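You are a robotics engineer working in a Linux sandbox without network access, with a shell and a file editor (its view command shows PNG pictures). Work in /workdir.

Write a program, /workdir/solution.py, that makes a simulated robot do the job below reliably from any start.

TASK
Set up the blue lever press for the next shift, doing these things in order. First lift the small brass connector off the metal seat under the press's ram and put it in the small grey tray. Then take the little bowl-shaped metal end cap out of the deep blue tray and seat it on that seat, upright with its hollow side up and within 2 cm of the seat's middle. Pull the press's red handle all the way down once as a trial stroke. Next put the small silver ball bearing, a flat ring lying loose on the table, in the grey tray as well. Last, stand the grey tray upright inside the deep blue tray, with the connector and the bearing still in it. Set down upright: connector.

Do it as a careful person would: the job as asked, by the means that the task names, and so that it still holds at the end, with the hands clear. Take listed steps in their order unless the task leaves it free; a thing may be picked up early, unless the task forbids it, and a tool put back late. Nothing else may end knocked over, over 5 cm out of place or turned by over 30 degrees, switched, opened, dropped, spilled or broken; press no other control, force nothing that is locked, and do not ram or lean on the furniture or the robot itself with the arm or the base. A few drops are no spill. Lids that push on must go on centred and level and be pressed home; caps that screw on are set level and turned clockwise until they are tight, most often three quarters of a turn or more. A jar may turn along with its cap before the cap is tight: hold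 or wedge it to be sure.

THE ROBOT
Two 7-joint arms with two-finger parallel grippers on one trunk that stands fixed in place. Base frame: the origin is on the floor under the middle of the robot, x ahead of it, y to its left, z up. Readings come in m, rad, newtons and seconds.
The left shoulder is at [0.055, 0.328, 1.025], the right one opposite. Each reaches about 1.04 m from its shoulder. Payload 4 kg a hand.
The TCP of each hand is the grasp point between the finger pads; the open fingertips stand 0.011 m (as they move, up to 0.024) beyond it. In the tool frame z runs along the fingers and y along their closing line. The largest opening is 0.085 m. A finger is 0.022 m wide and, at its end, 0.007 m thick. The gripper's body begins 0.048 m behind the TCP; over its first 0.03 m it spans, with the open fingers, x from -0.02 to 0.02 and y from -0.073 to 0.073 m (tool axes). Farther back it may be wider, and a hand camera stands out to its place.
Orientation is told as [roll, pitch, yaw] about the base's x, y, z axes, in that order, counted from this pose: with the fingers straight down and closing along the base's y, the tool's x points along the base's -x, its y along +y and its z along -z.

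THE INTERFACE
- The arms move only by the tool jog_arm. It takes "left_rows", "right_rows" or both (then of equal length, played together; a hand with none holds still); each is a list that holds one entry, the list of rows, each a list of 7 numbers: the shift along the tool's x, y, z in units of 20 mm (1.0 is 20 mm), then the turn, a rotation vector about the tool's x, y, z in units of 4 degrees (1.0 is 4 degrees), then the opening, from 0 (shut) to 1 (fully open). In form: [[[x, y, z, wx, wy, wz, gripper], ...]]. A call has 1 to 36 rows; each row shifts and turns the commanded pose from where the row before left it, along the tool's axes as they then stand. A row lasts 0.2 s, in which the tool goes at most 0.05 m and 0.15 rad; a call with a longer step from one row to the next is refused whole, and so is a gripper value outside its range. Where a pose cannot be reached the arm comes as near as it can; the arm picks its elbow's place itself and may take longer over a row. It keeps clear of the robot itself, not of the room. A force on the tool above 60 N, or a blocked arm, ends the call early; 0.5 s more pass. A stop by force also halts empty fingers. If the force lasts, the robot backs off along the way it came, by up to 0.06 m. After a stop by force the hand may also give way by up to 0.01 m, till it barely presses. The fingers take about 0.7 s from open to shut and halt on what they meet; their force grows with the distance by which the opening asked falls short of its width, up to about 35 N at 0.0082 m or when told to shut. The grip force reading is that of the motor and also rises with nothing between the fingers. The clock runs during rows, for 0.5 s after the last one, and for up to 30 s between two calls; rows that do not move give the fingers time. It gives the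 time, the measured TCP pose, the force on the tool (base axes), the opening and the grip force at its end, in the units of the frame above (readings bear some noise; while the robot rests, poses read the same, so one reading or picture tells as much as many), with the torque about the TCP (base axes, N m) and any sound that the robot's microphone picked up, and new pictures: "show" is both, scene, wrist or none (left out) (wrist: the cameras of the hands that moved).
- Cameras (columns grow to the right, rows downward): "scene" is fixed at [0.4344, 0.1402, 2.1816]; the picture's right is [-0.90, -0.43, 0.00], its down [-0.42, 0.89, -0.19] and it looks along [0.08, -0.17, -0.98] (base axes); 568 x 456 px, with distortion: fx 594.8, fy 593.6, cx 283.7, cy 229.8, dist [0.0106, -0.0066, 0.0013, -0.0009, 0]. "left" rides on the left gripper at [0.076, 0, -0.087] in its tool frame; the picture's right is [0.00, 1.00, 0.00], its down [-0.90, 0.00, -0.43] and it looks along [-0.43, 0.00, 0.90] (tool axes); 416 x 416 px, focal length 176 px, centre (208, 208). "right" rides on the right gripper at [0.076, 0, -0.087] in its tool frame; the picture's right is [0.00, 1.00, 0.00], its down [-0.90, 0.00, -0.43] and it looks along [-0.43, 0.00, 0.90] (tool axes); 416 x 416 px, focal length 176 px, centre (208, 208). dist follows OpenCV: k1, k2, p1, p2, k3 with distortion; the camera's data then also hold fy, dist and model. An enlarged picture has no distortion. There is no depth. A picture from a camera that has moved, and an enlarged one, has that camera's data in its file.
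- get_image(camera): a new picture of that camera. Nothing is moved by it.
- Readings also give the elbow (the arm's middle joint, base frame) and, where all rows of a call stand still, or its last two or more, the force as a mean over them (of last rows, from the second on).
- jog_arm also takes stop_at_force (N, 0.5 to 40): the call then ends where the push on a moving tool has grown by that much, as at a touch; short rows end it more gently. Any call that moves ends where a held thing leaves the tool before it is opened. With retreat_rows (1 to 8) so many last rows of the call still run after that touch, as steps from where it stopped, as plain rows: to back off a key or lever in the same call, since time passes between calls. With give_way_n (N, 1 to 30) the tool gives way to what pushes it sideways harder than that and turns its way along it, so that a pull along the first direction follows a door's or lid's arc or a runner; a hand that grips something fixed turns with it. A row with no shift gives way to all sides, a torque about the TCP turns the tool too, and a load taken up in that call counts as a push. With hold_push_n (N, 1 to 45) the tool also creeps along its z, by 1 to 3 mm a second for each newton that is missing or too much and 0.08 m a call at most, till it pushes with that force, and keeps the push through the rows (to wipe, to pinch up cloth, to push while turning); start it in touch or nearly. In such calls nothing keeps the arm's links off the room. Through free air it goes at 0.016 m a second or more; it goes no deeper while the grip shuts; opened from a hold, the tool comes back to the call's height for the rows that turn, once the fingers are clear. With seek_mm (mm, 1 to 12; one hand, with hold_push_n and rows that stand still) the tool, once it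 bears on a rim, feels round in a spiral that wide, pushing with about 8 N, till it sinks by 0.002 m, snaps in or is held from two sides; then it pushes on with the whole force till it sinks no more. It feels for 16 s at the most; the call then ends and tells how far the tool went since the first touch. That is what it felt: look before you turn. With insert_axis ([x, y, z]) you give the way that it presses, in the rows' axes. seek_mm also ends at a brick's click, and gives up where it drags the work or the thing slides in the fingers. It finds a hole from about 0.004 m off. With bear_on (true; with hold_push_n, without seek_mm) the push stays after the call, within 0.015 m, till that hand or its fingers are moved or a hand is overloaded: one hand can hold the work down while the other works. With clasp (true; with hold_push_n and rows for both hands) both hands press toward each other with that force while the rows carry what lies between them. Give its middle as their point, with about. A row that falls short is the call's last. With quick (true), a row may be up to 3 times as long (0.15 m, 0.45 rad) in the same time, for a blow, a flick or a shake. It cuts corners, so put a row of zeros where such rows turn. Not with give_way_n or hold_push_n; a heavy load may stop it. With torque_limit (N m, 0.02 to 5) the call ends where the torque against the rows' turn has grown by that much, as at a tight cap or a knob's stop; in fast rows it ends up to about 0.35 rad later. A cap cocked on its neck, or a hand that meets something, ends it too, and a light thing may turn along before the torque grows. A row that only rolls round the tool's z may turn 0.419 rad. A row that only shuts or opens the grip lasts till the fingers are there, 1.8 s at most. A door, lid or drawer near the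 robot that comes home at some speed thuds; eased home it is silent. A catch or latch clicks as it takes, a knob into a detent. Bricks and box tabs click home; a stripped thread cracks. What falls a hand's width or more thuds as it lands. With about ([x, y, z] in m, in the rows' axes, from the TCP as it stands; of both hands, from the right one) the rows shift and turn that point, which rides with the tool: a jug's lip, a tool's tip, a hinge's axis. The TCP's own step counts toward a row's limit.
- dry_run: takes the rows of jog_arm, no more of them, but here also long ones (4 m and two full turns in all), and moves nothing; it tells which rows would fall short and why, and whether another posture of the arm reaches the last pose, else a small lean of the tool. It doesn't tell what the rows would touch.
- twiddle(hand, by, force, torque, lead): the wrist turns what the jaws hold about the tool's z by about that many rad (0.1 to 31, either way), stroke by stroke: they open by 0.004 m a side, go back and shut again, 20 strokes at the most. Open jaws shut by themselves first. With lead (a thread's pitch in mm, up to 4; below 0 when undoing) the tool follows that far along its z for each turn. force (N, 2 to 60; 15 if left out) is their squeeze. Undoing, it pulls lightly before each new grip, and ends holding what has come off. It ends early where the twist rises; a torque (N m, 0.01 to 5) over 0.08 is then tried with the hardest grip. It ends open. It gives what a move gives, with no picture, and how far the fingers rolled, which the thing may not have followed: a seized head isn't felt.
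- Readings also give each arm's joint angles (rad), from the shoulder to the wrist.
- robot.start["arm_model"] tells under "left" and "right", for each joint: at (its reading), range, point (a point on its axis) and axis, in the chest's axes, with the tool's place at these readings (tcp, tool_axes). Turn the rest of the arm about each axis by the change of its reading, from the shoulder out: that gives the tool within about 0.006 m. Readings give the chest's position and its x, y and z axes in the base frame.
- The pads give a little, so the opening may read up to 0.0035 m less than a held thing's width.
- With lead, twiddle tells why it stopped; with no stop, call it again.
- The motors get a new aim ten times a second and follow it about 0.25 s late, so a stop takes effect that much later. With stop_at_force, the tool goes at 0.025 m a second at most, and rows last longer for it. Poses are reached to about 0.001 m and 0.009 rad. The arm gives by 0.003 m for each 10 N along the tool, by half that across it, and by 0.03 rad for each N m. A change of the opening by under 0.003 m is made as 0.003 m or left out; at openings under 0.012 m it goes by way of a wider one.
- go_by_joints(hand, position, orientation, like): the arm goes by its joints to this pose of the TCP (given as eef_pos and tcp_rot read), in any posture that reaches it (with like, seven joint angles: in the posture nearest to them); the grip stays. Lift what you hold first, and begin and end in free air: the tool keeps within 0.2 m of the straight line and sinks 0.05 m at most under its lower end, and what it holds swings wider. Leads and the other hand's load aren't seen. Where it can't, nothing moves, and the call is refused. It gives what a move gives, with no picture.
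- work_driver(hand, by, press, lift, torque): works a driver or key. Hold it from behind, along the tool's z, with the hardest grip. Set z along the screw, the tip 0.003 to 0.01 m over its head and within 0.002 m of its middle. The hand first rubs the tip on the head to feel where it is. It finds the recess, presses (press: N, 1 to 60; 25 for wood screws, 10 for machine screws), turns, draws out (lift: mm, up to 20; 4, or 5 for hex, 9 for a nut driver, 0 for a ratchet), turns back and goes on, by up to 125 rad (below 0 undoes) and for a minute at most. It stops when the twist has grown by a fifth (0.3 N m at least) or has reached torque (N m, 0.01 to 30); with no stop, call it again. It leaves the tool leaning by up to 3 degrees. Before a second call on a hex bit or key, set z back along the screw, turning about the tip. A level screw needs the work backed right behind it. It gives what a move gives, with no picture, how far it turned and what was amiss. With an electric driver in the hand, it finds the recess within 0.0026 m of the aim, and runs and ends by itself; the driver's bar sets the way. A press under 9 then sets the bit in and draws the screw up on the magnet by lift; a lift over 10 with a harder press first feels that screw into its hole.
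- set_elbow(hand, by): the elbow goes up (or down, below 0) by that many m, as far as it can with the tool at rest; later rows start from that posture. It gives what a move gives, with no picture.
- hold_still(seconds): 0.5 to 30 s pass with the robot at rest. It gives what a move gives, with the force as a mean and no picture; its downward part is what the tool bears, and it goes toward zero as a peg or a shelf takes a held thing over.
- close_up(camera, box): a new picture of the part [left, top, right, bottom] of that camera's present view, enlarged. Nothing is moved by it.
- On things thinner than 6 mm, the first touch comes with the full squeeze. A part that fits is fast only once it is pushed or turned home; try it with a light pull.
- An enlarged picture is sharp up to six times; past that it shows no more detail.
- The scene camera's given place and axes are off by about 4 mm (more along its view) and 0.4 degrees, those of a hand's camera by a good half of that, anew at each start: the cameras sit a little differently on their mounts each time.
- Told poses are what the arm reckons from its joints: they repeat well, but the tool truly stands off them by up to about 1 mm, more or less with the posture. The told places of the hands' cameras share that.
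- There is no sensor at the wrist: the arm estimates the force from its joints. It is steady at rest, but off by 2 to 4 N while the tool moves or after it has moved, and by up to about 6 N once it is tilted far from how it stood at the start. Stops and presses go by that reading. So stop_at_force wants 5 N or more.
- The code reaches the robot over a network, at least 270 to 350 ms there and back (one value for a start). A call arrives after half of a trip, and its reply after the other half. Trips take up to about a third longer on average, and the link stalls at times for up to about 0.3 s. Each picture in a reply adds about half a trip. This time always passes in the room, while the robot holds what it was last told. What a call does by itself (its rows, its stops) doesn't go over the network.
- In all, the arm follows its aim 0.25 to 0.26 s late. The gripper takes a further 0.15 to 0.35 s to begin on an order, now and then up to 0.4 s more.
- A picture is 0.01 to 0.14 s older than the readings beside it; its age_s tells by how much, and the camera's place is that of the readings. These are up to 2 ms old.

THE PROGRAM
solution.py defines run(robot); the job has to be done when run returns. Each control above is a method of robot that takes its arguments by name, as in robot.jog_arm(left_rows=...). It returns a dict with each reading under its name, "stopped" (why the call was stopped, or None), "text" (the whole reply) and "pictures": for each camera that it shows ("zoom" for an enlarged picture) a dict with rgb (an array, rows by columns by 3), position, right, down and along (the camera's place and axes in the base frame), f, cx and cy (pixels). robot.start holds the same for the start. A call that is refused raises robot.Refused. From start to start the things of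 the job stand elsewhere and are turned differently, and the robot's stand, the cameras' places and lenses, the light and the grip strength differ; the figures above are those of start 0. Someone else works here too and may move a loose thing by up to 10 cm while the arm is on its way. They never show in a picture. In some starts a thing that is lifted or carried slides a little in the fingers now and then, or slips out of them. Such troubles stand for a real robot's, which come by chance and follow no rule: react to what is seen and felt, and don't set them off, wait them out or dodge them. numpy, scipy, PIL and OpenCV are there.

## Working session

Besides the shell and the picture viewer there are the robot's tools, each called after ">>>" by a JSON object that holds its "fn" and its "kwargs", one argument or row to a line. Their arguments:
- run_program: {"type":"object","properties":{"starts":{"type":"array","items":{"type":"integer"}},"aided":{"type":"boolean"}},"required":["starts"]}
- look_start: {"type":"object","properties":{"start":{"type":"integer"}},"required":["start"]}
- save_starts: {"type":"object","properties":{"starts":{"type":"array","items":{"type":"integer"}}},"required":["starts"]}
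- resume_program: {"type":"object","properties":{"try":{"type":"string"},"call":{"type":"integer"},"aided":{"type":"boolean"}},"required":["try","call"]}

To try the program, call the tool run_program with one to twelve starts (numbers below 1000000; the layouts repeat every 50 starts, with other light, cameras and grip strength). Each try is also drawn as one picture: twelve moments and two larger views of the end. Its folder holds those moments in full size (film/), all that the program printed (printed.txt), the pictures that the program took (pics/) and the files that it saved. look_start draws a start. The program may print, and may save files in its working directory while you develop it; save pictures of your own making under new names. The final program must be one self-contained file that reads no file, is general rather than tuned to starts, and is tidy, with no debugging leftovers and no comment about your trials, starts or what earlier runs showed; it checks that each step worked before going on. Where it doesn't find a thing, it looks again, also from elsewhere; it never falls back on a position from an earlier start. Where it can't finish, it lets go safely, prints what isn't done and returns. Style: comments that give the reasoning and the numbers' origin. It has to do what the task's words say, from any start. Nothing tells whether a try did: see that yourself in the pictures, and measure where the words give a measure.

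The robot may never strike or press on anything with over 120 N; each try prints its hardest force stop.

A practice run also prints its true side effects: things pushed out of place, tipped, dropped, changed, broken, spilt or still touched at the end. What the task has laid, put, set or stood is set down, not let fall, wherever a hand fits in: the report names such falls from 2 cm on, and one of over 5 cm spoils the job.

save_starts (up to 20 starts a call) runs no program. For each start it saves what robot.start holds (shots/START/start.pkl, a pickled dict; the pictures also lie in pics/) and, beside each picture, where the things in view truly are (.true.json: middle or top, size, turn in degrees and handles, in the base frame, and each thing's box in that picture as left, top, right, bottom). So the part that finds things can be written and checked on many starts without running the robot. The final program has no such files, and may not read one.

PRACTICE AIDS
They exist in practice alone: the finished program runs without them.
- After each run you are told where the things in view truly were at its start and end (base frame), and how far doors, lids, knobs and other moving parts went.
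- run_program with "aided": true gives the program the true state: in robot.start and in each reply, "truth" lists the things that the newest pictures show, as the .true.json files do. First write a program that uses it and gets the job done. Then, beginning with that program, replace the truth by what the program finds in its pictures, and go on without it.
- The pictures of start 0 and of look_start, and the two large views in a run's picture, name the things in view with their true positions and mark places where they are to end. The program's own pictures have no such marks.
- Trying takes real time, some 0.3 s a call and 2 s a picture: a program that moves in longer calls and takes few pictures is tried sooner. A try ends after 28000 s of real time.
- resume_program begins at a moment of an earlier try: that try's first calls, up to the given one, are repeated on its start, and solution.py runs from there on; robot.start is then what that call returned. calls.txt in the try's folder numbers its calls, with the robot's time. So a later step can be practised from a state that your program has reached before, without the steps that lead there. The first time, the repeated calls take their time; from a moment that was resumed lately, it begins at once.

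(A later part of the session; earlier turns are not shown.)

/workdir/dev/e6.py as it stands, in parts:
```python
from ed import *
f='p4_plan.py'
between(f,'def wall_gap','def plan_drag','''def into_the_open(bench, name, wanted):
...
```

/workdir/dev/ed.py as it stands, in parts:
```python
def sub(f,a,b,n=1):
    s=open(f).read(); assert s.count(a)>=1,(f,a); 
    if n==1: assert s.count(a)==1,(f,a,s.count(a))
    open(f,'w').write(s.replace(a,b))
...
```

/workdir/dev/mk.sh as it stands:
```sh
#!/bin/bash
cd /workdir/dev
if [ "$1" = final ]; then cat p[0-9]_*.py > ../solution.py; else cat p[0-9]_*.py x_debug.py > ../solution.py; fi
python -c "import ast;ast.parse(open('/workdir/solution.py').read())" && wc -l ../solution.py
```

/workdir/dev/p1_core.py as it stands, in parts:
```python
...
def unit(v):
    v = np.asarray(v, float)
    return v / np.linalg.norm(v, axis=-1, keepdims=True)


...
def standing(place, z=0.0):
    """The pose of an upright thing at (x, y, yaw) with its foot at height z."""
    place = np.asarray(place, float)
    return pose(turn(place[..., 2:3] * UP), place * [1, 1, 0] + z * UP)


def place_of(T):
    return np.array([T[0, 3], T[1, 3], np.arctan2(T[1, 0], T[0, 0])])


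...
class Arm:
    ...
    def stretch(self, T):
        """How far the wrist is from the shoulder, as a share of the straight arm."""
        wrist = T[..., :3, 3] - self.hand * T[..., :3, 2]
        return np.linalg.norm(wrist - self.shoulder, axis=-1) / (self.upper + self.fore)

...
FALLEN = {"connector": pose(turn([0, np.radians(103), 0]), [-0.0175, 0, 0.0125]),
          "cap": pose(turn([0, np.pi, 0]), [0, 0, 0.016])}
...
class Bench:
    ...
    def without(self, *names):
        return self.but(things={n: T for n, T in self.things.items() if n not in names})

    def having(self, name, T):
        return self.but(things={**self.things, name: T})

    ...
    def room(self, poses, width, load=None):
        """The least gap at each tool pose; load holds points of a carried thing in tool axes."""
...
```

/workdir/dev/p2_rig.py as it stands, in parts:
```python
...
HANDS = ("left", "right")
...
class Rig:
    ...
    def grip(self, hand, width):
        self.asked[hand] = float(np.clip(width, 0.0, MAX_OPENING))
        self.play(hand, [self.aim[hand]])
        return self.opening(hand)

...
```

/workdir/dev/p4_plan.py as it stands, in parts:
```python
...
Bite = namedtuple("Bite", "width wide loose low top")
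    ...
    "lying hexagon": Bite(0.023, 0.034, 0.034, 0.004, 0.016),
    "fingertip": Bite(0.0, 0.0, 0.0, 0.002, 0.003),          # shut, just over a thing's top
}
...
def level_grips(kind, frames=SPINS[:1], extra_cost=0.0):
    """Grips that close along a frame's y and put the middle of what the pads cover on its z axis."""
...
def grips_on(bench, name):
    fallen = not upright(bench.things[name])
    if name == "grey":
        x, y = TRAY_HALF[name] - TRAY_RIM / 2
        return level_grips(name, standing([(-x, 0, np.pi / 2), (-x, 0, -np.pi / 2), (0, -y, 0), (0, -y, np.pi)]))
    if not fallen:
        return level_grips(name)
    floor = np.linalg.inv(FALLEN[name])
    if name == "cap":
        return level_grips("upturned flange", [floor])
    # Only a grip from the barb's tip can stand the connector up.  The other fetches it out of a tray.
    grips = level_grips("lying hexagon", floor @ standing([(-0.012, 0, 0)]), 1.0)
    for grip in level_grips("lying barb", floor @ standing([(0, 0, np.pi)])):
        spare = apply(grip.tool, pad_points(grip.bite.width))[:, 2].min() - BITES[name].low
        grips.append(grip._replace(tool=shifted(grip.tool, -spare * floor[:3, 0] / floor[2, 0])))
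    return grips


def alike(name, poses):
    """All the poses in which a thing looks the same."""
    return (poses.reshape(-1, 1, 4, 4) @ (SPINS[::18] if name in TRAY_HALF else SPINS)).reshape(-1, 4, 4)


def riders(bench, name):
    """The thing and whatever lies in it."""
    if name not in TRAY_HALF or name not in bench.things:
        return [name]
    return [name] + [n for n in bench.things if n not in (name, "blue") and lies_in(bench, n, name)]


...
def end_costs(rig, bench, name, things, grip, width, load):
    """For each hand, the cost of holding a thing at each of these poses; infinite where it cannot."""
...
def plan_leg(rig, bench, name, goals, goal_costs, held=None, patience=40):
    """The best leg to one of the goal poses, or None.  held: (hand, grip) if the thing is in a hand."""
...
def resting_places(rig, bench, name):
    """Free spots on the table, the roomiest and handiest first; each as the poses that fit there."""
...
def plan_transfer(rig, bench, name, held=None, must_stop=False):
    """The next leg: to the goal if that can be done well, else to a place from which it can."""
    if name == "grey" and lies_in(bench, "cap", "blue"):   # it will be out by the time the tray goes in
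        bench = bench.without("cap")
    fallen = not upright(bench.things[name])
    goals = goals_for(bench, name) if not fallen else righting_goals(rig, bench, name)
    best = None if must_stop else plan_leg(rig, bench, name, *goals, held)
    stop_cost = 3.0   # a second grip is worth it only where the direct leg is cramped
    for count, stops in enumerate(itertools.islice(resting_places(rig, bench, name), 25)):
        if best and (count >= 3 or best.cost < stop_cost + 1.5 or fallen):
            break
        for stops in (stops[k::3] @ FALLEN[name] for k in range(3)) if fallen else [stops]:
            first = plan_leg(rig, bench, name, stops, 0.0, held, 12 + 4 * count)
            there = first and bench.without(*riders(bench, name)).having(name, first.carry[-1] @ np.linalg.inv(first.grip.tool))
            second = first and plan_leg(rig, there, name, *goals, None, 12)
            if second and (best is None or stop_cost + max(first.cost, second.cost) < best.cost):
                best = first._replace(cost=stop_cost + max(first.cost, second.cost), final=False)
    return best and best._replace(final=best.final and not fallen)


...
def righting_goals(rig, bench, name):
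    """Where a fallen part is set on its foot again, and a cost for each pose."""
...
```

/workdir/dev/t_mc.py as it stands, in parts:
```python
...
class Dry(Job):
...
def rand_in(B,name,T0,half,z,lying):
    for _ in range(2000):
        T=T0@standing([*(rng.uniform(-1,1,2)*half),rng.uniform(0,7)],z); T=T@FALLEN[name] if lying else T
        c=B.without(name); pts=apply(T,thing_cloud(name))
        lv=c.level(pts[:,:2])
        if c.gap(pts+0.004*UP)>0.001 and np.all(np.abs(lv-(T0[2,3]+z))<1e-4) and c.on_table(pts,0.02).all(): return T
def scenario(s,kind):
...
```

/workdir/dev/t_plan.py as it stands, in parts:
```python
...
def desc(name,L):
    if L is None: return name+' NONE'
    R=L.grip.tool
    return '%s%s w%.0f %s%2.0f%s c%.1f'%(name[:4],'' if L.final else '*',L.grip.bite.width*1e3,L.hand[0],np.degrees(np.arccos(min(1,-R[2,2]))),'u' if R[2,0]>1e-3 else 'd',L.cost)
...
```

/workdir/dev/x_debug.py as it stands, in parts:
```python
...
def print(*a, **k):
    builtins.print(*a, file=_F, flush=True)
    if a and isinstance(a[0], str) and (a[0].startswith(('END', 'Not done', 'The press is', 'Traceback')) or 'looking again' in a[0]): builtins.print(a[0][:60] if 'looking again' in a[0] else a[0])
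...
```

```bash
cd /workdir/dev; mkdir -p bak6; cp p?_*.py x_debug.py bak6/; cat ed.py; cat > e7.py <<'EOF'
from ed import *
sub('p4_plan.py','''    "fingertip": Bite(''','''    "lying ends": Bite(0.036, 0.050, 0.050, 0.002, 0.016),
    "fingertip": Bite(''')
sub('p4_plan.py','''    # Only a grip from the barb's tip can stand the connector up.  The other fetches it out of a tray.
    grips = level_grips("lying hexagon", floor @ standing([(-0.012, 0, 0)]), 1.0)
''','''    # Only a grip from the barb's tip can stand the connector up.  The others fetch it out of a narrow place.
    grips = level_grips("lying hexagon", floor @ standing([(-0.012, 0, 0)]), 1.0)
    grips += level_grips("lying ends", floor @ standing([(0, 0, np.pi / 2)]), 1.5)
''')
EOF
PYTHONPATH=. python e7.py; cat t_plan.py
(OMP_NUM_THREADS=1 ONLY="0,0 1,1 8,1" python t_mc.py 1 10 connector-grey-L connector-grey2-L > /tmp/a1.txt &  OMP_NUM_THREADS=1 ONLY="0,0 2,0 3,0 12,0" python t_mc.py 2 13 connector-table-L > /tmp/a2.txt; wait); cat /tmp/a1.txt /tmp/a2.txt
```

```text
def sub(f,a,b,n=1):
    s=open(f).read(); assert s.count(a)>=1,(f,a); 
    if n==1: assert s.count(a)==1,(f,a,s.count(a))
    open(f,'w').write(s.replace(a,b))
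def between(f,a,b,new):
    s=open(f).read(); i=s.index(a); j=s.index(b,i) if b else len(s); open(f,'w').write(s[:i]+new+s[j:])
from load import *
class Fake:
    def __init__(s,st): s.start=dict(st)
def setup(s,jit=0):
    T=truth(s); rig=Rig(Fake(start(s)))
    for h in HANDS: rig.state[h+'_joint angles']=rig.parked[h]
    z=dict(connector=SEAT_Z,blue=.75,grey=.75,cap=.757,bearing=.75)
    B=Bench(standing(T['press'])); B.things={n:standing(T[n],z[n]) for n in z}
    return rig,B
def desc(name,L):
    if L is None: return name+' NONE'
    R=L.grip.tool
    return '%s%s w%.0f %s%2.0f%s c%.1f'%(name[:4],'' if L.final else '*',L.grip.bite.width*1e3,L.hand[0],np.degrees(np.arccos(min(1,-R[2,2]))),'u' if R[2,0]>1e-3 else 'd',L.cost)
def simulate(s,rig,B):
    o='%2d'%s; B=B.without('connector'); B.things['cap']=pose(B.press[:3,:3],B.things['cap'][:3,3])
    for k in range(3):
        t0=time.time(); L=plan_transfer(rig,B,'cap'); o+=' | '+desc('cap',L)+' %.0fs'%(time.time()-t0)
        if L is None: break
        B=B.having('cap',L.carry[-1]@np.linalg.inv(L.grip.tool))
        if L.final: break
    for off in ((0.005,0,0),(0,0.005,0),(0,0,HANGING_Z-SEAT_Z)):
        L=plan_reseating(rig,B.having('cap',B.press@pose(p=np.add(off,SEAT_Z*UP)))); o+=' | '+desc('re',L)
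        if L: o+=' h%.0f'%np.degrees(np.arccos(abs(L.carry[-1][:3,1]@B.press[:3,1])))
    print(o,flush=True); return B
if __name__=='__main__':
    for s in map(int,sys.argv[1:]): simulate(s,*setup(s))
1:0,0 14 connector-grey-L   at [-32. -10.] dir [ 0.9 -0.5]: slide30 conn*l7 conn*r1 connr1 ok 14s
1:1,1 10 connector-grey2-L  at [ 22. -26.] dir [-0.5 -0.9]: slide20 conn*l6 conn*l2 connl1 ok 16s
1:8,1  7 connector-grey2-L  at [-36.   1.] dir [0.9 0.3]: grey*r5 slide20 FAIL 36s
2:0,0 25 connector-table-L  at [-160.  124.] dir [ 0.3 -0.9]: conn*r7 conn*r1 connr1 ok 8s
2:2,0 15 connector-table-L  at [-112.    7.] dir [-0.4 -0.9]: grey*l6 FAIL 21s
2:3,0 28 connector-table-L  at [-156.    6.] dir [0.3 0.9]: grey*l5 FAIL 33s
2:12,0 17 connector-table-L  at [-320.  254.] dir [ 0.6 -0.7]: grey*l5 conn*l6 conn*r2 connr1 ok 11s
```

```bash
cd /workdir/dev; cat > t_why.py <<'EOF'
from t_mc import *
import t_mc
def build(seed,i,j,kind):
    t_mc.rng=np.random.default_rng([seed,i,j]); s=int(t_mc.rng.integers(30))
    box={}
    class Stop(Exception): pass
    def mf(J,name): box['J']=J; raise Stop()
    old=Dry.move_for; Dry.move_for=mf
    try: scenario(s,kind)
    except Stop: pass
    Dry.move_for=old
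    return box['J']
if __name__=='__main__':
    J=build(*map(int,sys.argv[1:4]),sys.argv[4]); rig,B=J.rig,J.bench; name=sys.argv[4].split('-')[0]
    print('press',place_of(B.press).round(3),'thing',B.things[name][:3,3].round(3)); print({n:place_of(np.linalg.inv(B.press)@T).round(3) for n,T in B.things.items()})
    clear=B.without(name); src=alike(name,B.things[name])
    for g in grips_on(B,name):
        tools=src@g.tool; ok=(np.abs(tools[:,2,1])<0.1)&(tools[:,2,2]<-0.3)
        c=end_costs(rig,clear,name,src,g,g.bite.wide,None)
        for k in np.flatnonzero(ok):
            T=tools[k]
            if abs(T[2,1])>0.01: continue
            print('w%.0f lean%3.0f head%5.0f %s'%(g.bite.width*1e3,np.degrees(np.arccos(-T[2,2].clip(-1,1))),np.degrees(np.arctan2(T[1,2],T[0,2])),'u' if T[2,0]>0 else 'd'),'room %.0f'%(clear.room(T[None],g.bite.wide)[0]*1e3),'str',[round(float(a.stretch(T)),2) for a in rig.arms.values()],[round(float(c[h][k]),1) for h in HANDS])
EOF
OMP_NUM_THREADS=1 python t_why.py 2 3 0 connector-table-L | awk 'NR<3 || /lean  0|lean 20|lean 40/'
```

```text
press [ 0.82  -0.283 -0.785] thing [ 0.698 -0.177  0.762]
{'connector': array([-0.161, -0.011, -1.891]), 'blue': array([-0.393, -0.212, -0.576]), 'grey': array([-0.39 ,  0.07 , -1.396]), 'cap': array([-0.41 , -0.235,  0.   ]), 'bearing': array([-0.233,  0.115,  0.   ])}
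w23 lean  0 head -143 d room 21 str [1.12, 0.91] [inf, 0.5]
w23 lean  0 head -143 u room 21 str [1.12, 0.91] [inf, 0.5]
w23 lean 20 head   27 d room 28 str [1.06, 0.76] [inf, 0.0]
w23 lean 20 head   27 u room 28 str [1.06, 0.76] [inf, 0.0]
w23 lean 40 head   27 d room 21 str [1.03, 0.63] [inf, 0.0]
w23 lean 40 head   27 u room 26 str [1.03, 0.63] [inf, 0.0]
w36 lean  0 head -143 d room 36 str [1.13, 0.92] [inf, 0.6]
w36 lean  0 head -143 u room 36 str [1.13, 0.92] [inf, 0.6]
w36 lean 20 head  115 d room -39 str [1.26, 0.96] [inf, inf]
w36 lean  0 head  155 d room 38 str [1.13, 0.92] [inf, 0.6]
w36 lean 20 head  115 u room -39 str [1.26, 0.96] [inf, inf]
w36 lean  0 head  155 u room 38 str [1.13, 0.92] [inf, 0.6]
w36 lean 20 head  117 d room -41 str [1.26, 0.96] [inf, inf]
w36 lean 20 head  117 u room -41 str [1.26, 0.96] [inf, inf]
w36 lean 40 head  115 d room -14 str [1.38, 1.01] [inf, inf]
w36 lean 20 head  119 d room -42 str [1.26, 0.97] [inf, inf]
w36 lean 40 head  115 u room -14 str [1.38, 1.01] [inf, inf]
w36 lean 20 head  119 u room -42 str [1.26, 0.97] [inf, inf]
w36 lean 40 head  117 d room -11 str [1.38, 1.02] [inf, inf]
w36 lean 40 head  117 u room -7 str [1.38, 1.02] [inf, inf]
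w36 lean 40 head  119 d room -16 str [1.39, 1.03] [inf, inf]
w36 lean 40 head  119 u room -14 str [1.39, 1.03] [inf, inf]
w11 lean  0 head -143 u room 18 str [1.13, 0.94] [inf, 0.7]
w11 lean  0 head -143 d room 18 str [1.13, 0.94] [inf, 0.7]
w11 lean 20 head -153 d room 15 str [1.2, 1.08] [inf, inf]
w11 lean 20 head -153 u room 15 str [1.2, 1.08] [inf, inf]
w11 lean 40 head -153 d room 2 str [1.28, 1.21] [inf, inf]
w11 lean 40 head -153 u room 5 str [1.28, 1.21] [inf, inf]
```

```bash
cd /workdir/dev; cat > t_why2.py <<'EOF'
from t_why import *
J=build(*map(int,sys.argv[1:4]),sys.argv[4]); rig,B=J.rig,J.bench; name='connector'
goals=righting_goals(rig,B,name); print(np.unique(goals[0][:,:2,3].round(2),axis=0))
for count,stops in enumerate(itertools.islice(resting_places(rig,B,name),8)):
    o='%d %s'%(count,stops[0,:2,3].round(2))
    for k in range(3):
        first=plan_leg(rig,B,name,stops[k::3]@FALLEN[name],0.0,None,12+4*count)
        if not first: o+=' | none'; continue
        T=first.carry[-1]@np.linalg.inv(first.grip.tool)
        second=plan_leg(rig,B.having(name,T),name,*goals,None,12)
        o+=' | %s dir %.0f -> %s'%(desc(name,first),np.degrees(np.arctan2(T[1,2],T[0,2])),desc(name,second))
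    print(o,flush=True)
EOF
OMP_NUM_THREADS=1 python t_why2.py 2 3 0 connector-table-L > /tmp/a1.txt & OMP_NUM_THREADS=1 python t_why2.py 2 2 0 connector-table-L > /tmp/a2.txt; wait; cat /tmp/a1.txt /tmp/a2.txt
```

```text
[[ 0.61 -0.23]
 [ 0.62 -0.44]
 [ 0.64 -0.17]
 [ 0.69 -0.14]]
0 [ 0.64 -0.17] | conn w11 r103u c1.2 dir 45 -> connector NONE | conn w11 r103u c1.4 dir 25 -> connector NONE | conn w11 r103u c1.4 dir 35 -> connector NONE
1 [ 0.61 -0.23] | conn w11 r103d c1.2 dir 15 -> connector NONE | conn w11 r103u c1.1 dir 25 -> connector NONE | conn w11 r103u c1.1 dir 35 -> connector NONE
2 [ 0.69 -0.14] | conn w23 r113u c1.4 dir 15 -> connector NONE | conn w23 r113u c1.4 dir 25 -> connector NONE | conn w23 r113u c1.4 dir 35 -> connector NONE
3 [ 0.62 -0.44] | conn w23 r123u c1.5 dir 15 -> connector NONE | conn w23 r113u c1.4 dir -5 -> connector NONE | conn w23 r113u c1.4 dir 5 -> connector NONE
4 [ 0.66 -0.48] | conn w23 r113u c1.4 dir -15 -> connector NONE | conn w23 r113u c1.4 dir -5 -> connector NONE | conn w23 r113u c1.4 dir 5 -> connector NONE
5 [ 0.58 -0.14] | conn w11 r103u c1.2 dir 45 -> connector NONE | conn w11 r103u c1.2 dir 25 -> connector NONE | conn w11 r103u c1.1 dir 35 -> connector NONE
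6 [0.69 0.23] | conn w23 r143u c1.7 dir 45 -> connector NONE | conn w23 r143u c1.8 dir 55 -> connector NONE | conn w23 r143u c1.8 dir 35 -> connector NONE
7 [ 0.58 -0.4 ] | conn w11 r103d c1.6 dir 15 -> connector NONE | conn w23 r113u c1.4 dir -5 -> connector NONE | conn w11 r103d c1.6 dir 5 -> connector NONE
[[0.59 0.42]
 [0.59 0.48]
 [0.61 0.54]
 [0.71 0.18]]
0 [0.59 0.48] | none | none | none
1 [0.59 0.42] | none | none | none
2 [0.71 0.18] | none | none | none
3 [0.61 0.54] | none | none | none
4 [0.61 0.36] | none | none | none
5 [0.53 0.46] | none | none | none
6 [0.63 0.62] | none | none | none
7 [0.67 0.68] | none | none | none
```

```bash
cd /workdir/dev; cat > e7.py <<'EOF'
from ed import *
sub('p4_plan.py','''    # Only a grip from the barb's tip can stand the connector up.  The others fetch it out of a narrow place.
    grips = level_grips("lying hexagon", floor @ standing([(-0.012, 0, 0)]), 1.0)
    grips += level_grips("lying ends", floor @ standing([(0, 0, np.pi / 2)]), 1.5)
''','''    # Only a grip from the barb's tip can stand the connector up.  The others fetch it out of a
    # narrow place, if need be askew: the shutting pads then turn it square.
    grips = []
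    for skew in np.radians([0, -20, 20]):
        grips += level_grips("lying hexagon", floor @ standing([(-0.012, 0, skew)]), 1.0 + 4 * abs(skew))
        grips += level_grips("lying ends", floor @ standing([(0, 0, np.pi / 2 + skew)]), 1.5 + 4 * abs(skew))
''')
sub('p4_plan.py','''        for stops in (stops[k::3] @ FALLEN[name] for k in range(3)) if fallen else [stops]:
            first = plan_leg(rig, bench, name, stops, 0.0, held, 12 + 4 * count)
            there = first and bench.without(*riders(bench, name)).having(name, first.carry[-1] @ np.linalg.inv(first.grip.tool))
            second = first and plan_leg(rig, there, name, *goals, None, 12)
            if second and (best is None or stop_cost + max(first.cost, second.cost) < best.cost):
                best = first._replace(cost=stop_cost + max(first.cost, second.cost), final=False)
''','''        stops = stops @ FALLEN[name] if fallen else stops
        # A lying connector is stood up from its tip, so that has to point at the robot.
        outward = (stops[:, :2, 2] * unit(stops[:, :2, 3])).sum(1)
        first = plan_leg(rig, bench, name, stops, 5 * (outward - outward.min()), held, 12 + 4 * count)
        if first:
            there = first.carry[-1] @ np.linalg.inv(first.grip.tool)
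            second = plan_leg(rig, bench.without(*riders(bench, name)).having(name, there), name, *goals, None, 12)
            if second and (best is None or stop_cost + max(first.cost, second.cost) < best.cost):
                best = first._replace(cost=stop_cost + max(first.cost, second.cost), final=False)
''')
EOF
PYTHONPATH=. python e7.py; grep -n "def ramp" -A4 p3_vision.py
(OMP_NUM_THREADS=1 python t_mc.py 1 14 connector-grey-L connector-grey2-L > /tmp/a1.txt &  OMP_NUM_THREADS=1 python t_mc.py 2 13 connector-table-L connector-plate-L > /tmp/a2.txt; wait); cat /tmp/a1.txt /tmp/a2.txt
```

```text
7:def ramp(x, zero, one):
8-    return np.clip((x - zero) / (one - zero), 0.0, 1.0)
9-
10-
11-def colour_layer(rgb, name):
1:0,0 14 connector-grey-L   at [-32. -10.] dir [ 0.9 -0.5]: slide30 conn*l9 conn*r2 connr1 ok 9s
1:0,1 29 connector-grey2-L  at [  2. -14.] dir [ 0.5 -0.8]: conn*l7 conn*l2 connl1 ok 4s
1:1,0 15 connector-grey-L   at [19.  1.] dir [0.4 0.9]: conn*l6 conn*l3 connl0 ok 6s
1:1,1 10 connector-grey2-L  at [ 22. -26.] dir [-0.5 -0.9]: slide20 conn*l7 conn*l2 connl1 ok 10s
1:2,0 19 connector-grey-L   at [-12. -10.] dir [-0.4  0.9]: conn*l17 conn*r2 connl2 ok 4s
1:2,1 18 connector-grey2-L  at [ -3. -10.] dir [ 0.5 -0.8]: conn*l6 conn*l3 connl0 ok 5s
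1:3,0 13 connector-grey-L   at [16. 13.] dir [0. 1.]: conn*r7 conn*r4 connr1 ok 6s
1:3,1  5 connector-grey2-L  at [-44. -10.] dir [-0.5 -0.9]: slide20 conn*l6 conn*l1 connl1 ok 11s
1:4,0 18 connector-grey-L   at [-36.  15.] dir [ 0.4 -0.9]: conn*l7 conn*l4 connl0 ok 4s
1:4,1 18 connector-grey2-L  at [-24.  20.] dir [-0.9  0.4]: slide30 conn*l6 conn*l3 connl1 ok 14s
1:5,0 24 connector-grey-L   at [ 46. -20.] dir [-0.1 -1. ]: slide30 conn*l6 conn*l3 connl0 ok 9s
1:5,1  4 connector-grey2-L  at [-37.  19.] dir [-0.1 -1. ]: conn*l6 conn*l2 connl0 ok 7s
1:6,0 21 connector-grey-L   at [11. 24.] dir [0.6 0.7]: slide30 conn*l9 conn*r3 connl2 ok 18s
1:6,1 20 connector-grey2-L  at [-23.  22.] dir [-0.8  0.6]: slide30 conn*l5 conn*l1 connl1 ok 11s
1:7,0 23 connector-grey-L   at [20. 19.] dir [-0.7  0.7]: slide20 conn*l8 conn*r3 connl1 ok 10s
1:7,1 18 connector-grey2-L  at [ 9. 24.] dir [ 0.8 -0.5]: conn*l6 conn*l3 connl0 ok 5s
1:8,0  1 connector-grey-L   at [37. 36.] dir [1.  0.2]: slide40 conn*l6 conn*l2 connl1 ok 10s
1:8,1  7 connector-grey2-L  at [-36.   1.] dir [0.9 0.3]: conn*l7 conn*l1 connl1 ok 4s
1:9,0  8 connector-grey-L   at [  1. -17.] dir [-1.   0.1]: conn*l5 conn*l2 connl1 ok 7s
1:9,1 18 connector-grey2-L  at [21. 22.] dir [0.5 0.8]: conn*l7 conn*l2 connl0 ok 5s
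1:10,0  5 connector-grey-L   at [  0. -26.] dir [ 0.9 -0.3]: conn*l6 conn*r2 connl0 ok 4s
1:10,1  6 connector-grey2-L  at [35. -4.] dir [-0.4 -0.9]: conn*l5 conn*l2 connl0 ok 4s
1:11,0 27 connector-grey-L   at [ 21. -24.] dir [-0.3 -0.9]: conn*l6 conn*l2 connl0 ok 3s
1:11,1  0 connector-grey2-L  at [-12. -30.] dir [-0.7 -0.7]: slide30 conn*l5 conn*l1 connl0 ok 7s
1:12,0 26 connector-grey-L   at [ 17. -28.] dir [-0.5 -0.8]: slide30 conn*l7 conn*l2 connl0 ok 10s
1:12,1 10 connector-grey2-L  at [ 32. -22.] dir [-0.5  0.9]: slide30 conn*l6 conn*l3 connl1 ok 16s
1:13,0  8 connector-grey-L   at [-36.  26.] dir [1. 0.]: slide40 conn*l5 conn*l2 connl1 ok 13s
1:13,1 12 connector-grey2-L  at [-21.  -8.] dir [-1.  0.]: slide20 conn*l9 conn*r3 connr1 ok 13s
2:0,0 25 connector-table-L  at [-160.  124.] dir [ 0.3 -0.9]: conn*r7 conn*l2 connr1 ok 11s
2:0,1 12 connector-plate-L  at [-1. 93.] dir [ 1. -0.]: slide10 conn*r12 conn*r3 connr1 ok 13s
2:1,0  8 connector-table-L  at [-137.   49.] dir [0.5 0.9]: conn*r9 conn*l3 connl0 ok 6s
2:1,1 13 connector-plate-L  at [-69.  88.] dir [-0.7 -0.6]: conn*r2 connr1 ok 4s
2:2,0 15 connector-table-L  at [-112.    7.] dir [-0.4 -0.9]: conn*l7 conn*l3 connl0 ok 5s
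2:2,1  3 connector-plate-L  at [-71.   8.] dir [-0.9  0.4]: conn*l3 connl0 ok 3s
2:3,0 28 connector-table-L  at [-156.    6.] dir [0.3 0.9]: conn*r5 conn*r2 connr0 ok 6s
2:3,1 24 connector-plate-L  at [-14. 102.] dir [-0.9  0.3]: slide20 conn*l3 connl0 ok 4s
2:4,0 25 connector-table-L  at [-176.   93.] dir [ 0.2 -1. ]: conn*r2 connr1 ok 2s
2:4,1 12 connector-plate-L  at [-45.  71.] dir [0.9 0.4]: conn*r9 conn*r2 connr1 ok 5s
2:5,0 22 connector-table-L  at [-122.   62.] dir [0.2 0.9]: conn*r8 conn*r2 connr0 ok 5s
2:5,1  6 connector-plate-L  at [-22. -75.] dir [0.5 0.8]: grey*l6 FAIL 18s
2:6,0  6 connector-table-L  at [-358.  144.] dir [-0.7 -0.6]: grey*l6 conn*r5 conn*r2 connr0 ok 12s
2:6,1  2 connector-plate-L  at [-26.  65.] dir [0.9 0.4]: slide10 conn*r12 conn*r2 connr0 ok 9s
2:7,0 19 connector-table-L  at [-169.   51.] dir [-0.1 -1. ]: conn*r5 conn*r2 connl2 ok 4s
2:7,1 15 connector-plate-L  at [-35. -57.] dir [-0.2  1. ]: slide20 conn*l7 conn*l3 connl0 ok 10s
2:8,0 15 connector-table-L  at [-210.  188.] dir [0.3 0.9]: conn*l7 conn*l3 connl0 ok 5s
2:8,1 22 connector-plate-L  at [ -3. -65.] dir [ 1.  -0.1]: grey*l6 FAIL 16s
2:9,0 28 connector-table-L  at [-285.   46.] dir [-0.5  0.9]: conn*r7 conn*r4 connr0 ok 6s
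2:9,1 14 connector-plate-L  at [-54. -49.] dir [ 1. -0.]: conn*r7 conn*r2 connr1 ok 5s
2:10,0 23 connector-table-L  at [-292.  212.] dir [-0.9 -0.4]: grey*l5 conn*l5 conn*r2 connl2 ok 10s
2:10,1 15 connector-plate-L  at [-26. -46.] dir [-0.9  0.4]: slide20 conn*l6 conn*l3 connl0 ok 8s
2:11,0 16 connector-table-L  at [-196.   53.] dir [-0.7 -0.6]: conn*r6 conn*l2 connl0 ok 12s
2:11,1 14 connector-plate-L  at [-11.  83.] dir [-0.9  0.4]: grey*l5 FAIL 7s
2:12,0 17 connector-table-L  at [-320.  254.] dir [ 0.6 -0.7]: grey*l5 conn*l6 conn*l2 connl0 ok 14s
2:12,1 27 connector-plate-L  at [-57.  96.] dir [1.  0.1]: conn*r10 conn*r3 connr2 ok 8s
```

```bash
cd /workdir/dev; (OMP_NUM_THREADS=1 timeout 560 python t_mc.py 3 14 cap-table-U cap-table-L cap-blue-L cap-plate-U > /tmp/a1.txt &  OMP_NUM_THREADS=1 timeout 560 python t_mc.py 4 16 bearing-table-U bearing-grey-U cap-blue-U > /tmp/a2.txt; wait); cat /tmp/a1.txt /tmp/a2.txt | awk '{k=$3; n[k]++; if($(NF-1)!="ok") print} END{for(k in n) print k,n[k]}'
```

```text
4:1,1 29 bearing-grey-U     at [-50.  13.] dir [0. 0.]: slide30 slide10 grey*l5 ok(stays) 21s
4:5,1 24 bearing-grey-U     at [-43.  11.] dir [0. 0.]: slide30 grey*l6 ok(stays) 13s
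4:6,1  7 bearing-grey-U     at [-34.  19.] dir [0. 0.]: slide30 grey*r5 ok(stays) 17s
4:7,1  7 bearing-grey-U     at [50. 28.] dir [0. 0.]: slide40 grey*r5 ok(stays) 18s
4:8,1 11 bearing-grey-U     at [ 46. -33.] dir [0. 0.]: slide20 grey*l6 ok(stays) 13s
cap-blue-U 16
cap-blue-L 1
bearing-table-U 16
cap-table-U 2
cap-plate-U 1
bearing-grey-U 16
cap-table-L 1
```

```bash
cd /workdir/dev; cat /tmp/a1.txt; grep bearing-grey /tmp/a2.txt
```

```text
3:0,0 24 cap-table-U        at [-130.  -42.] dir [0. 0.]: cap*r5 capr2 ok 3s
3:0,1  8 cap-table-L        at [-132. -107.] dir [ 0. -0.]: cap*r4 capr3 ok 1s
3:0,2 29 cap-blue-L         at [ -9. -51.] dir [ 0. -0.]: cap*r7 cap*r4 capr3 ok 2s
3:0,3  8 cap-plate-U        at [-42. 100.] dir [0. 0.]: capr3 ok 0s
3:1,0 29 cap-table-U        at [-143. -107.] dir [0. 0.]: cap*r5 capr2 ok 2s
4:0,1 18 bearing-grey-U     at [  2. -29.] dir [ 0. -0.]: bearl1 ok 2s
4:1,1 29 bearing-grey-U     at [-50.  13.] dir [0. 0.]: slide30 slide10 grey*l5 ok(stays) 21s
4:2,1  8 bearing-grey-U     at [23. 33.] dir [0. 0.]: slide30 bearl2 ok 5s
4:3,1  5 bearing-grey-U     at [40. 11.] dir [0. 0.]: bearl3 ok 1s
4:4,1 19 bearing-grey-U     at [ 10. -27.] dir [0. 0.]: bearl4 ok 0s
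4:5,1 24 bearing-grey-U     at [-43.  11.] dir [0. 0.]: slide30 grey*l6 ok(stays) 13s
4:6,1  7 bearing-grey-U     at [-34.  19.] dir [0. 0.]: slide30 grey*r5 ok(stays) 17s
4:7,1  7 bearing-grey-U     at [50. 28.] dir [0. 0.]: slide40 grey*r5 ok(stays) 18s
4:8,1 11 bearing-grey-U     at [ 46. -33.] dir [0. 0.]: slide20 grey*l6 ok(stays) 13s
4:9,1 19 bearing-grey-U     at [ 22. -25.] dir [0. 0.]: bearl4 ok 1s
4:10,1 27 bearing-grey-U     at [ 26. -28.] dir [0. 0.]: bearl3 ok 1s
4:11,1  9 bearing-grey-U     at [-37.  20.] dir [ 0. -0.]: grey*l6 slide30 bearl4 ok 8s
4:12,1 12 bearing-grey-U     at [-11. -31.] dir [0. 0.]: bearl1 ok 2s
4:13,1 22 bearing-grey-U     at [ 53. -11.] dir [0. 0.]: slide20 bearl5 ok 11s
4:14,1  5 bearing-grey-U     at [16. -3.] dir [0. 0.]: bearl2 ok 1s
4:15,1  6 bearing-grey-U     at [50. -2.] dir [0. 0.]: bearl3 ok 1s
```

```bash
cd /workdir/dev; ONLY="1,1" OMP_NUM_THREADS=1 timeout 100 python -c "
import faulthandler,sys,runpy; faulthandler.dump_traceback_later(40,exit=True)
sys.argv='t_mc.py 3 14 cap-table-U cap-table-L cap-blue-L cap-plate-U'.split(); runpy.run_path('t_mc.py',run_name='__main__')" 2>&1 | head -20
```

```text
Timeout (0:00:40)!
Thread 0x00007f139bf4b780 (most recent call first):
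  File "/workdir/dev/p1_core.py", line 334 in rod_distance
  File "/workdir/dev/p1_core.py", line 405 in distance
  File "/workdir/dev/p1_core.py", line 422 in gap
  File "t_mc.py", line 20 in rand_in
  File "t_mc.py", line 39 in scenario
  File "t_mc.py", line 53 in <module>
  File "<frozen runpy>", line 88 in _run_code
  File "<frozen runpy>", line 98 in _run_module_code
  File "<frozen runpy>", line 294 in run_path
  File "<string>", line 3 in <module>
```

```bash
cd /workdir/dev; sed -i 's/for _ in range(2000):/for _ in range(2000 if half[0]!=0.07 else 30):/' t_mc.py; ./mk.sh; ls hook*.py 2>/dev/null; cat x_debug.py | head -80; (OMP_NUM_THREADS=1 timeout 500 python t_mc.py 3 14 cap-table-U cap-table-L > /tmp/a1.txt &  OMP_NUM_THREADS=1 timeout 500 python t_mc.py 5 14 cap-blue-L cap-plate-U > /tmp/a2.txt; wait); cat /tmp/a1.txt /tmp/a2.txt | awk '{k=$3; n[k]++; if($(NF-1)!="ok") print} END{for(k in n) print k,n[k]}'
```

```text
2111 ../solution.py


# ======================= development hooks (not part of the final file) =======================
import pickle, time, traceback
np.set_printoptions(precision=4, suppress=True, linewidth=200)
import builtins
_F = open('dbg.txt', 'w')
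def print(*a, **k):
    builtins.print(*a, file=_F, flush=True)
    if a and isinstance(a[0], str) and (a[0].startswith(('END', 'Not done', 'The press is', 'Traceback')) or 'looking again' in a[0]): builtins.print(a[0][:60] if 'looking again' in a[0] else a[0])
_D = dict(truth={}, n=0, t=0, cam='', t0=time.time())
_NAMES = {'hose connector': 'connector', 'end cap': 'cap', 'ball bearing': 'bearing', 'ball bearing tray': 'grey',
          'end cap tray': 'blue', 'lever press nest': 'seat', 'lever press handle': 'handle'}
class _Spy:
    def __init__(s, r): s.r = r; s.start = r.start; s.Refused = r.Refused; s.note(r.start)
    def note(s, out):
        _D['t'] = out.get('t', _D['t'])
        if out.get('pictures'):
            _D['truth'] = {_NAMES[t['name']]: t for t in out.get('truth') or [] if t['name'] in _NAMES}
    def __getattr__(s, k):
        def f(**kw):
            out = getattr(s.r, k)(**kw); s.note(out); _D['n'] += 1
            if 'camera' in kw: _D['cam'] = kw['camera'] + ('z' if 'box' in kw else '')
            else:
                h = kw.get('hand') or ('left' if 'left_rows' in kw else 'right')
                extra = [l for l in out['text'].split('\n') if not l.startswith(('t:', 'left_', 'right_', 'chest')) and 'allow a turn' not in l and l.strip()]
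                if extra or 'stop_at_force' in kw:
                    print('   #%d t%.0f %s %s' % (_D['n'], _D['t'], k, h), out[h + '_eef_pos'], 'F', out[h + '_contact_force'], 'op', out[h + '_opening'], ' '.join(extra)[:150])
            return out
        return f
_search = search
_LOG = []
def search(view, name, spots, turns, tries=4):
    T, sc, seen = _search(view, name, spots, turns, tries)
    t = _D['truth'].get('seat' if name == 'press' else name); e = ''
    if t and T is not None:
        p = np.array(t.get('centre', t.get('top')))
        e = 'err %5.1f %5.1f' % tuple((T[:2, 3] - p[:2]) * 1e3)
        if name in TRAY_HALF: e += ' yaw %.1f' % np.degrees(wrap(place_of(T)[2] - np.radians(t['yaw']), np.pi))
        if t.get('tilt'): e += ' TILT %s' % t['tilt']
        if not upright(T): e += ' (fallen model)'
        if 'foot_top_z' in t: e += ' dz %.0f' % ((T[2, 3] - t['foot_top_z'][0]) * 1e3)
    if T is not None and (upright(T) or sc * (0.55 if name == 'cap' else 1) > 0.26): print('   #%d t%.0f see %-9s %-6s s%.2f v%.2f' % (_D['n'], _D['t'], name, _D['cam'], sc, seen), None if T is None else T[:3, 3], e)
    v = copy.copy(view); v.layers = {}; v.rgb = cv2.imencode('.png', np.uint8(view.rgb))[1]; v.open = cv2.imencode('.png', view.open)[1]
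    if upright(turns[0]): _LOG.append(dict(n=_D['n'], cam=_D['cam'], name=name, view=v.__dict__, T=T, score=sc, seen=seen, truth=_D['truth'],
                     centre=spots.mean(0) if len(spots) else None, nspots=len(spots)))
    return T, sc, seen
def _wrap(cls, name):
    g = getattr(cls, name)
    def f(self, *a, **k):
        d = ''
        if a and isinstance(a[-1], Leg):
            L = a[-1]; R = L.grip.tool
            d = '%s w%.0f %s lean %.0f%s cost %.1f final %s' % (a[0], L.grip.bite.width * 1e3, L.hand, np.degrees(np.arccos(min(1, -R[2, 2]))), 'u' if R[2, 0] > 1e-3 else 'd', L.cost, L.final)
        elif a: d = str(a[0])
        print('#%d t%.0f [%.0fs] %s %s' % (_D['n'], _D['t'], time.time() - _D['t0'], name, d))
        return g(self, *a, **k)
    setattr(cls, name, f)
for _n in ('slide', 'take', 'put', 'stroke', 'hunt', 'peek', 'withdraw', 'find'): _wrap(Job, _n)
_grip = Rig.grip
def _g(self, hand, width):
    o = _grip(self, hand, width)
    if width == 0: print('   #%d shut: %.4f' % (_D['n'], o), self.force(hand))
    return o
Rig.grip = _g
_sl = Rig.swing_leg
def _s(self, hand, q):
    q0 = self.joints(hand)
    try: _sl(self, hand, q)
    finally:
        if np.abs(self.joints(hand) - q).max() > 0.35: print('   #%d SWING' % _D['n'], hand, 'from', q0.round(2), 'ask', q.round(2), 'got', self.joints(hand).round(2))
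Rig.swing_leg = _s
_einit = Eyes.__init__
def _e(self, rig): _einit(self, rig); print('mount', self.mount)
Eyes.__init__ = _e
_ih = Job.in_hand
def _i(self):
    g = _ih(self); name, hand, grip = self.held; T = self.rig.tool(hand) @ np.linalg.inv(g); t = _D['truth'].get(name)
    print('   in hand: slid', (np.linalg.inv(self.rig.tool(hand) @ np.linalg.inv(grip.tool)) @ T)[:3, 3] * 1e3,
          t and 'err %s tilt %s' % ((T[:3, 3] - [*t['centre'][:2], t['foot_top_z'][0]]) * 1e3, t['tilt']))
5:0,1 26 cap-plate-U        at [-3. 80.] dir [0. 0.]: slide20 FAIL 15s
5:3,1  7 cap-plate-U        at [-15. -70.] dir [0. 0.]: slide10 FAIL 4s
cap-blue-L 14
cap-table-U 2
cap-plate-U 14
cap-table-L 1
```

```bash
cd /workdir/dev; cat /tmp/a1.txt; ONLY="1,1" OMP_NUM_THREADS=1 timeout 100 python -c "
import faulthandler,sys,runpy; faulthandler.dump_traceback_later(30,exit=True)
sys.argv='t_mc.py 3 14 cap-table-U cap-table-L cap-blue-L cap-plate-U'.split(); runpy.run_path('t_mc.py',run_name='__main__')" 2>&1 | head -20
```

```text
3:0,0 24 cap-table-U        at [-130.  -42.] dir [0. 0.]: cap*r5 capr2 ok 3s
3:0,1  8 cap-table-L        at [-132. -107.] dir [ 0. -0.]: cap*r4 capr3 ok 1s
3:1,0 29 cap-table-U        at [-143. -107.] dir [0. 0.]: cap*r5 capr2 ok 3s
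Timeout (0:00:30)!
Thread 0x00007f062d6d5780 (most recent call first):
  File "/workdir/dev/p1_core.py", line 328 in box_distance
  File "/workdir/dev/p1_core.py", line 399 in distance
  File "/workdir/dev/p1_core.py", line 422 in gap
  File "t_mc.py", line 20 in rand_in
  File "t_mc.py", line 39 in scenario
  File "t_mc.py", line 53 in <module>
  File "<frozen runpy>", line 88 in _run_code
  File "<frozen runpy>", line 98 in _run_module_code
  File "<frozen runpy>", line 294 in run_path
  File "<string>", line 3 in <module>
```

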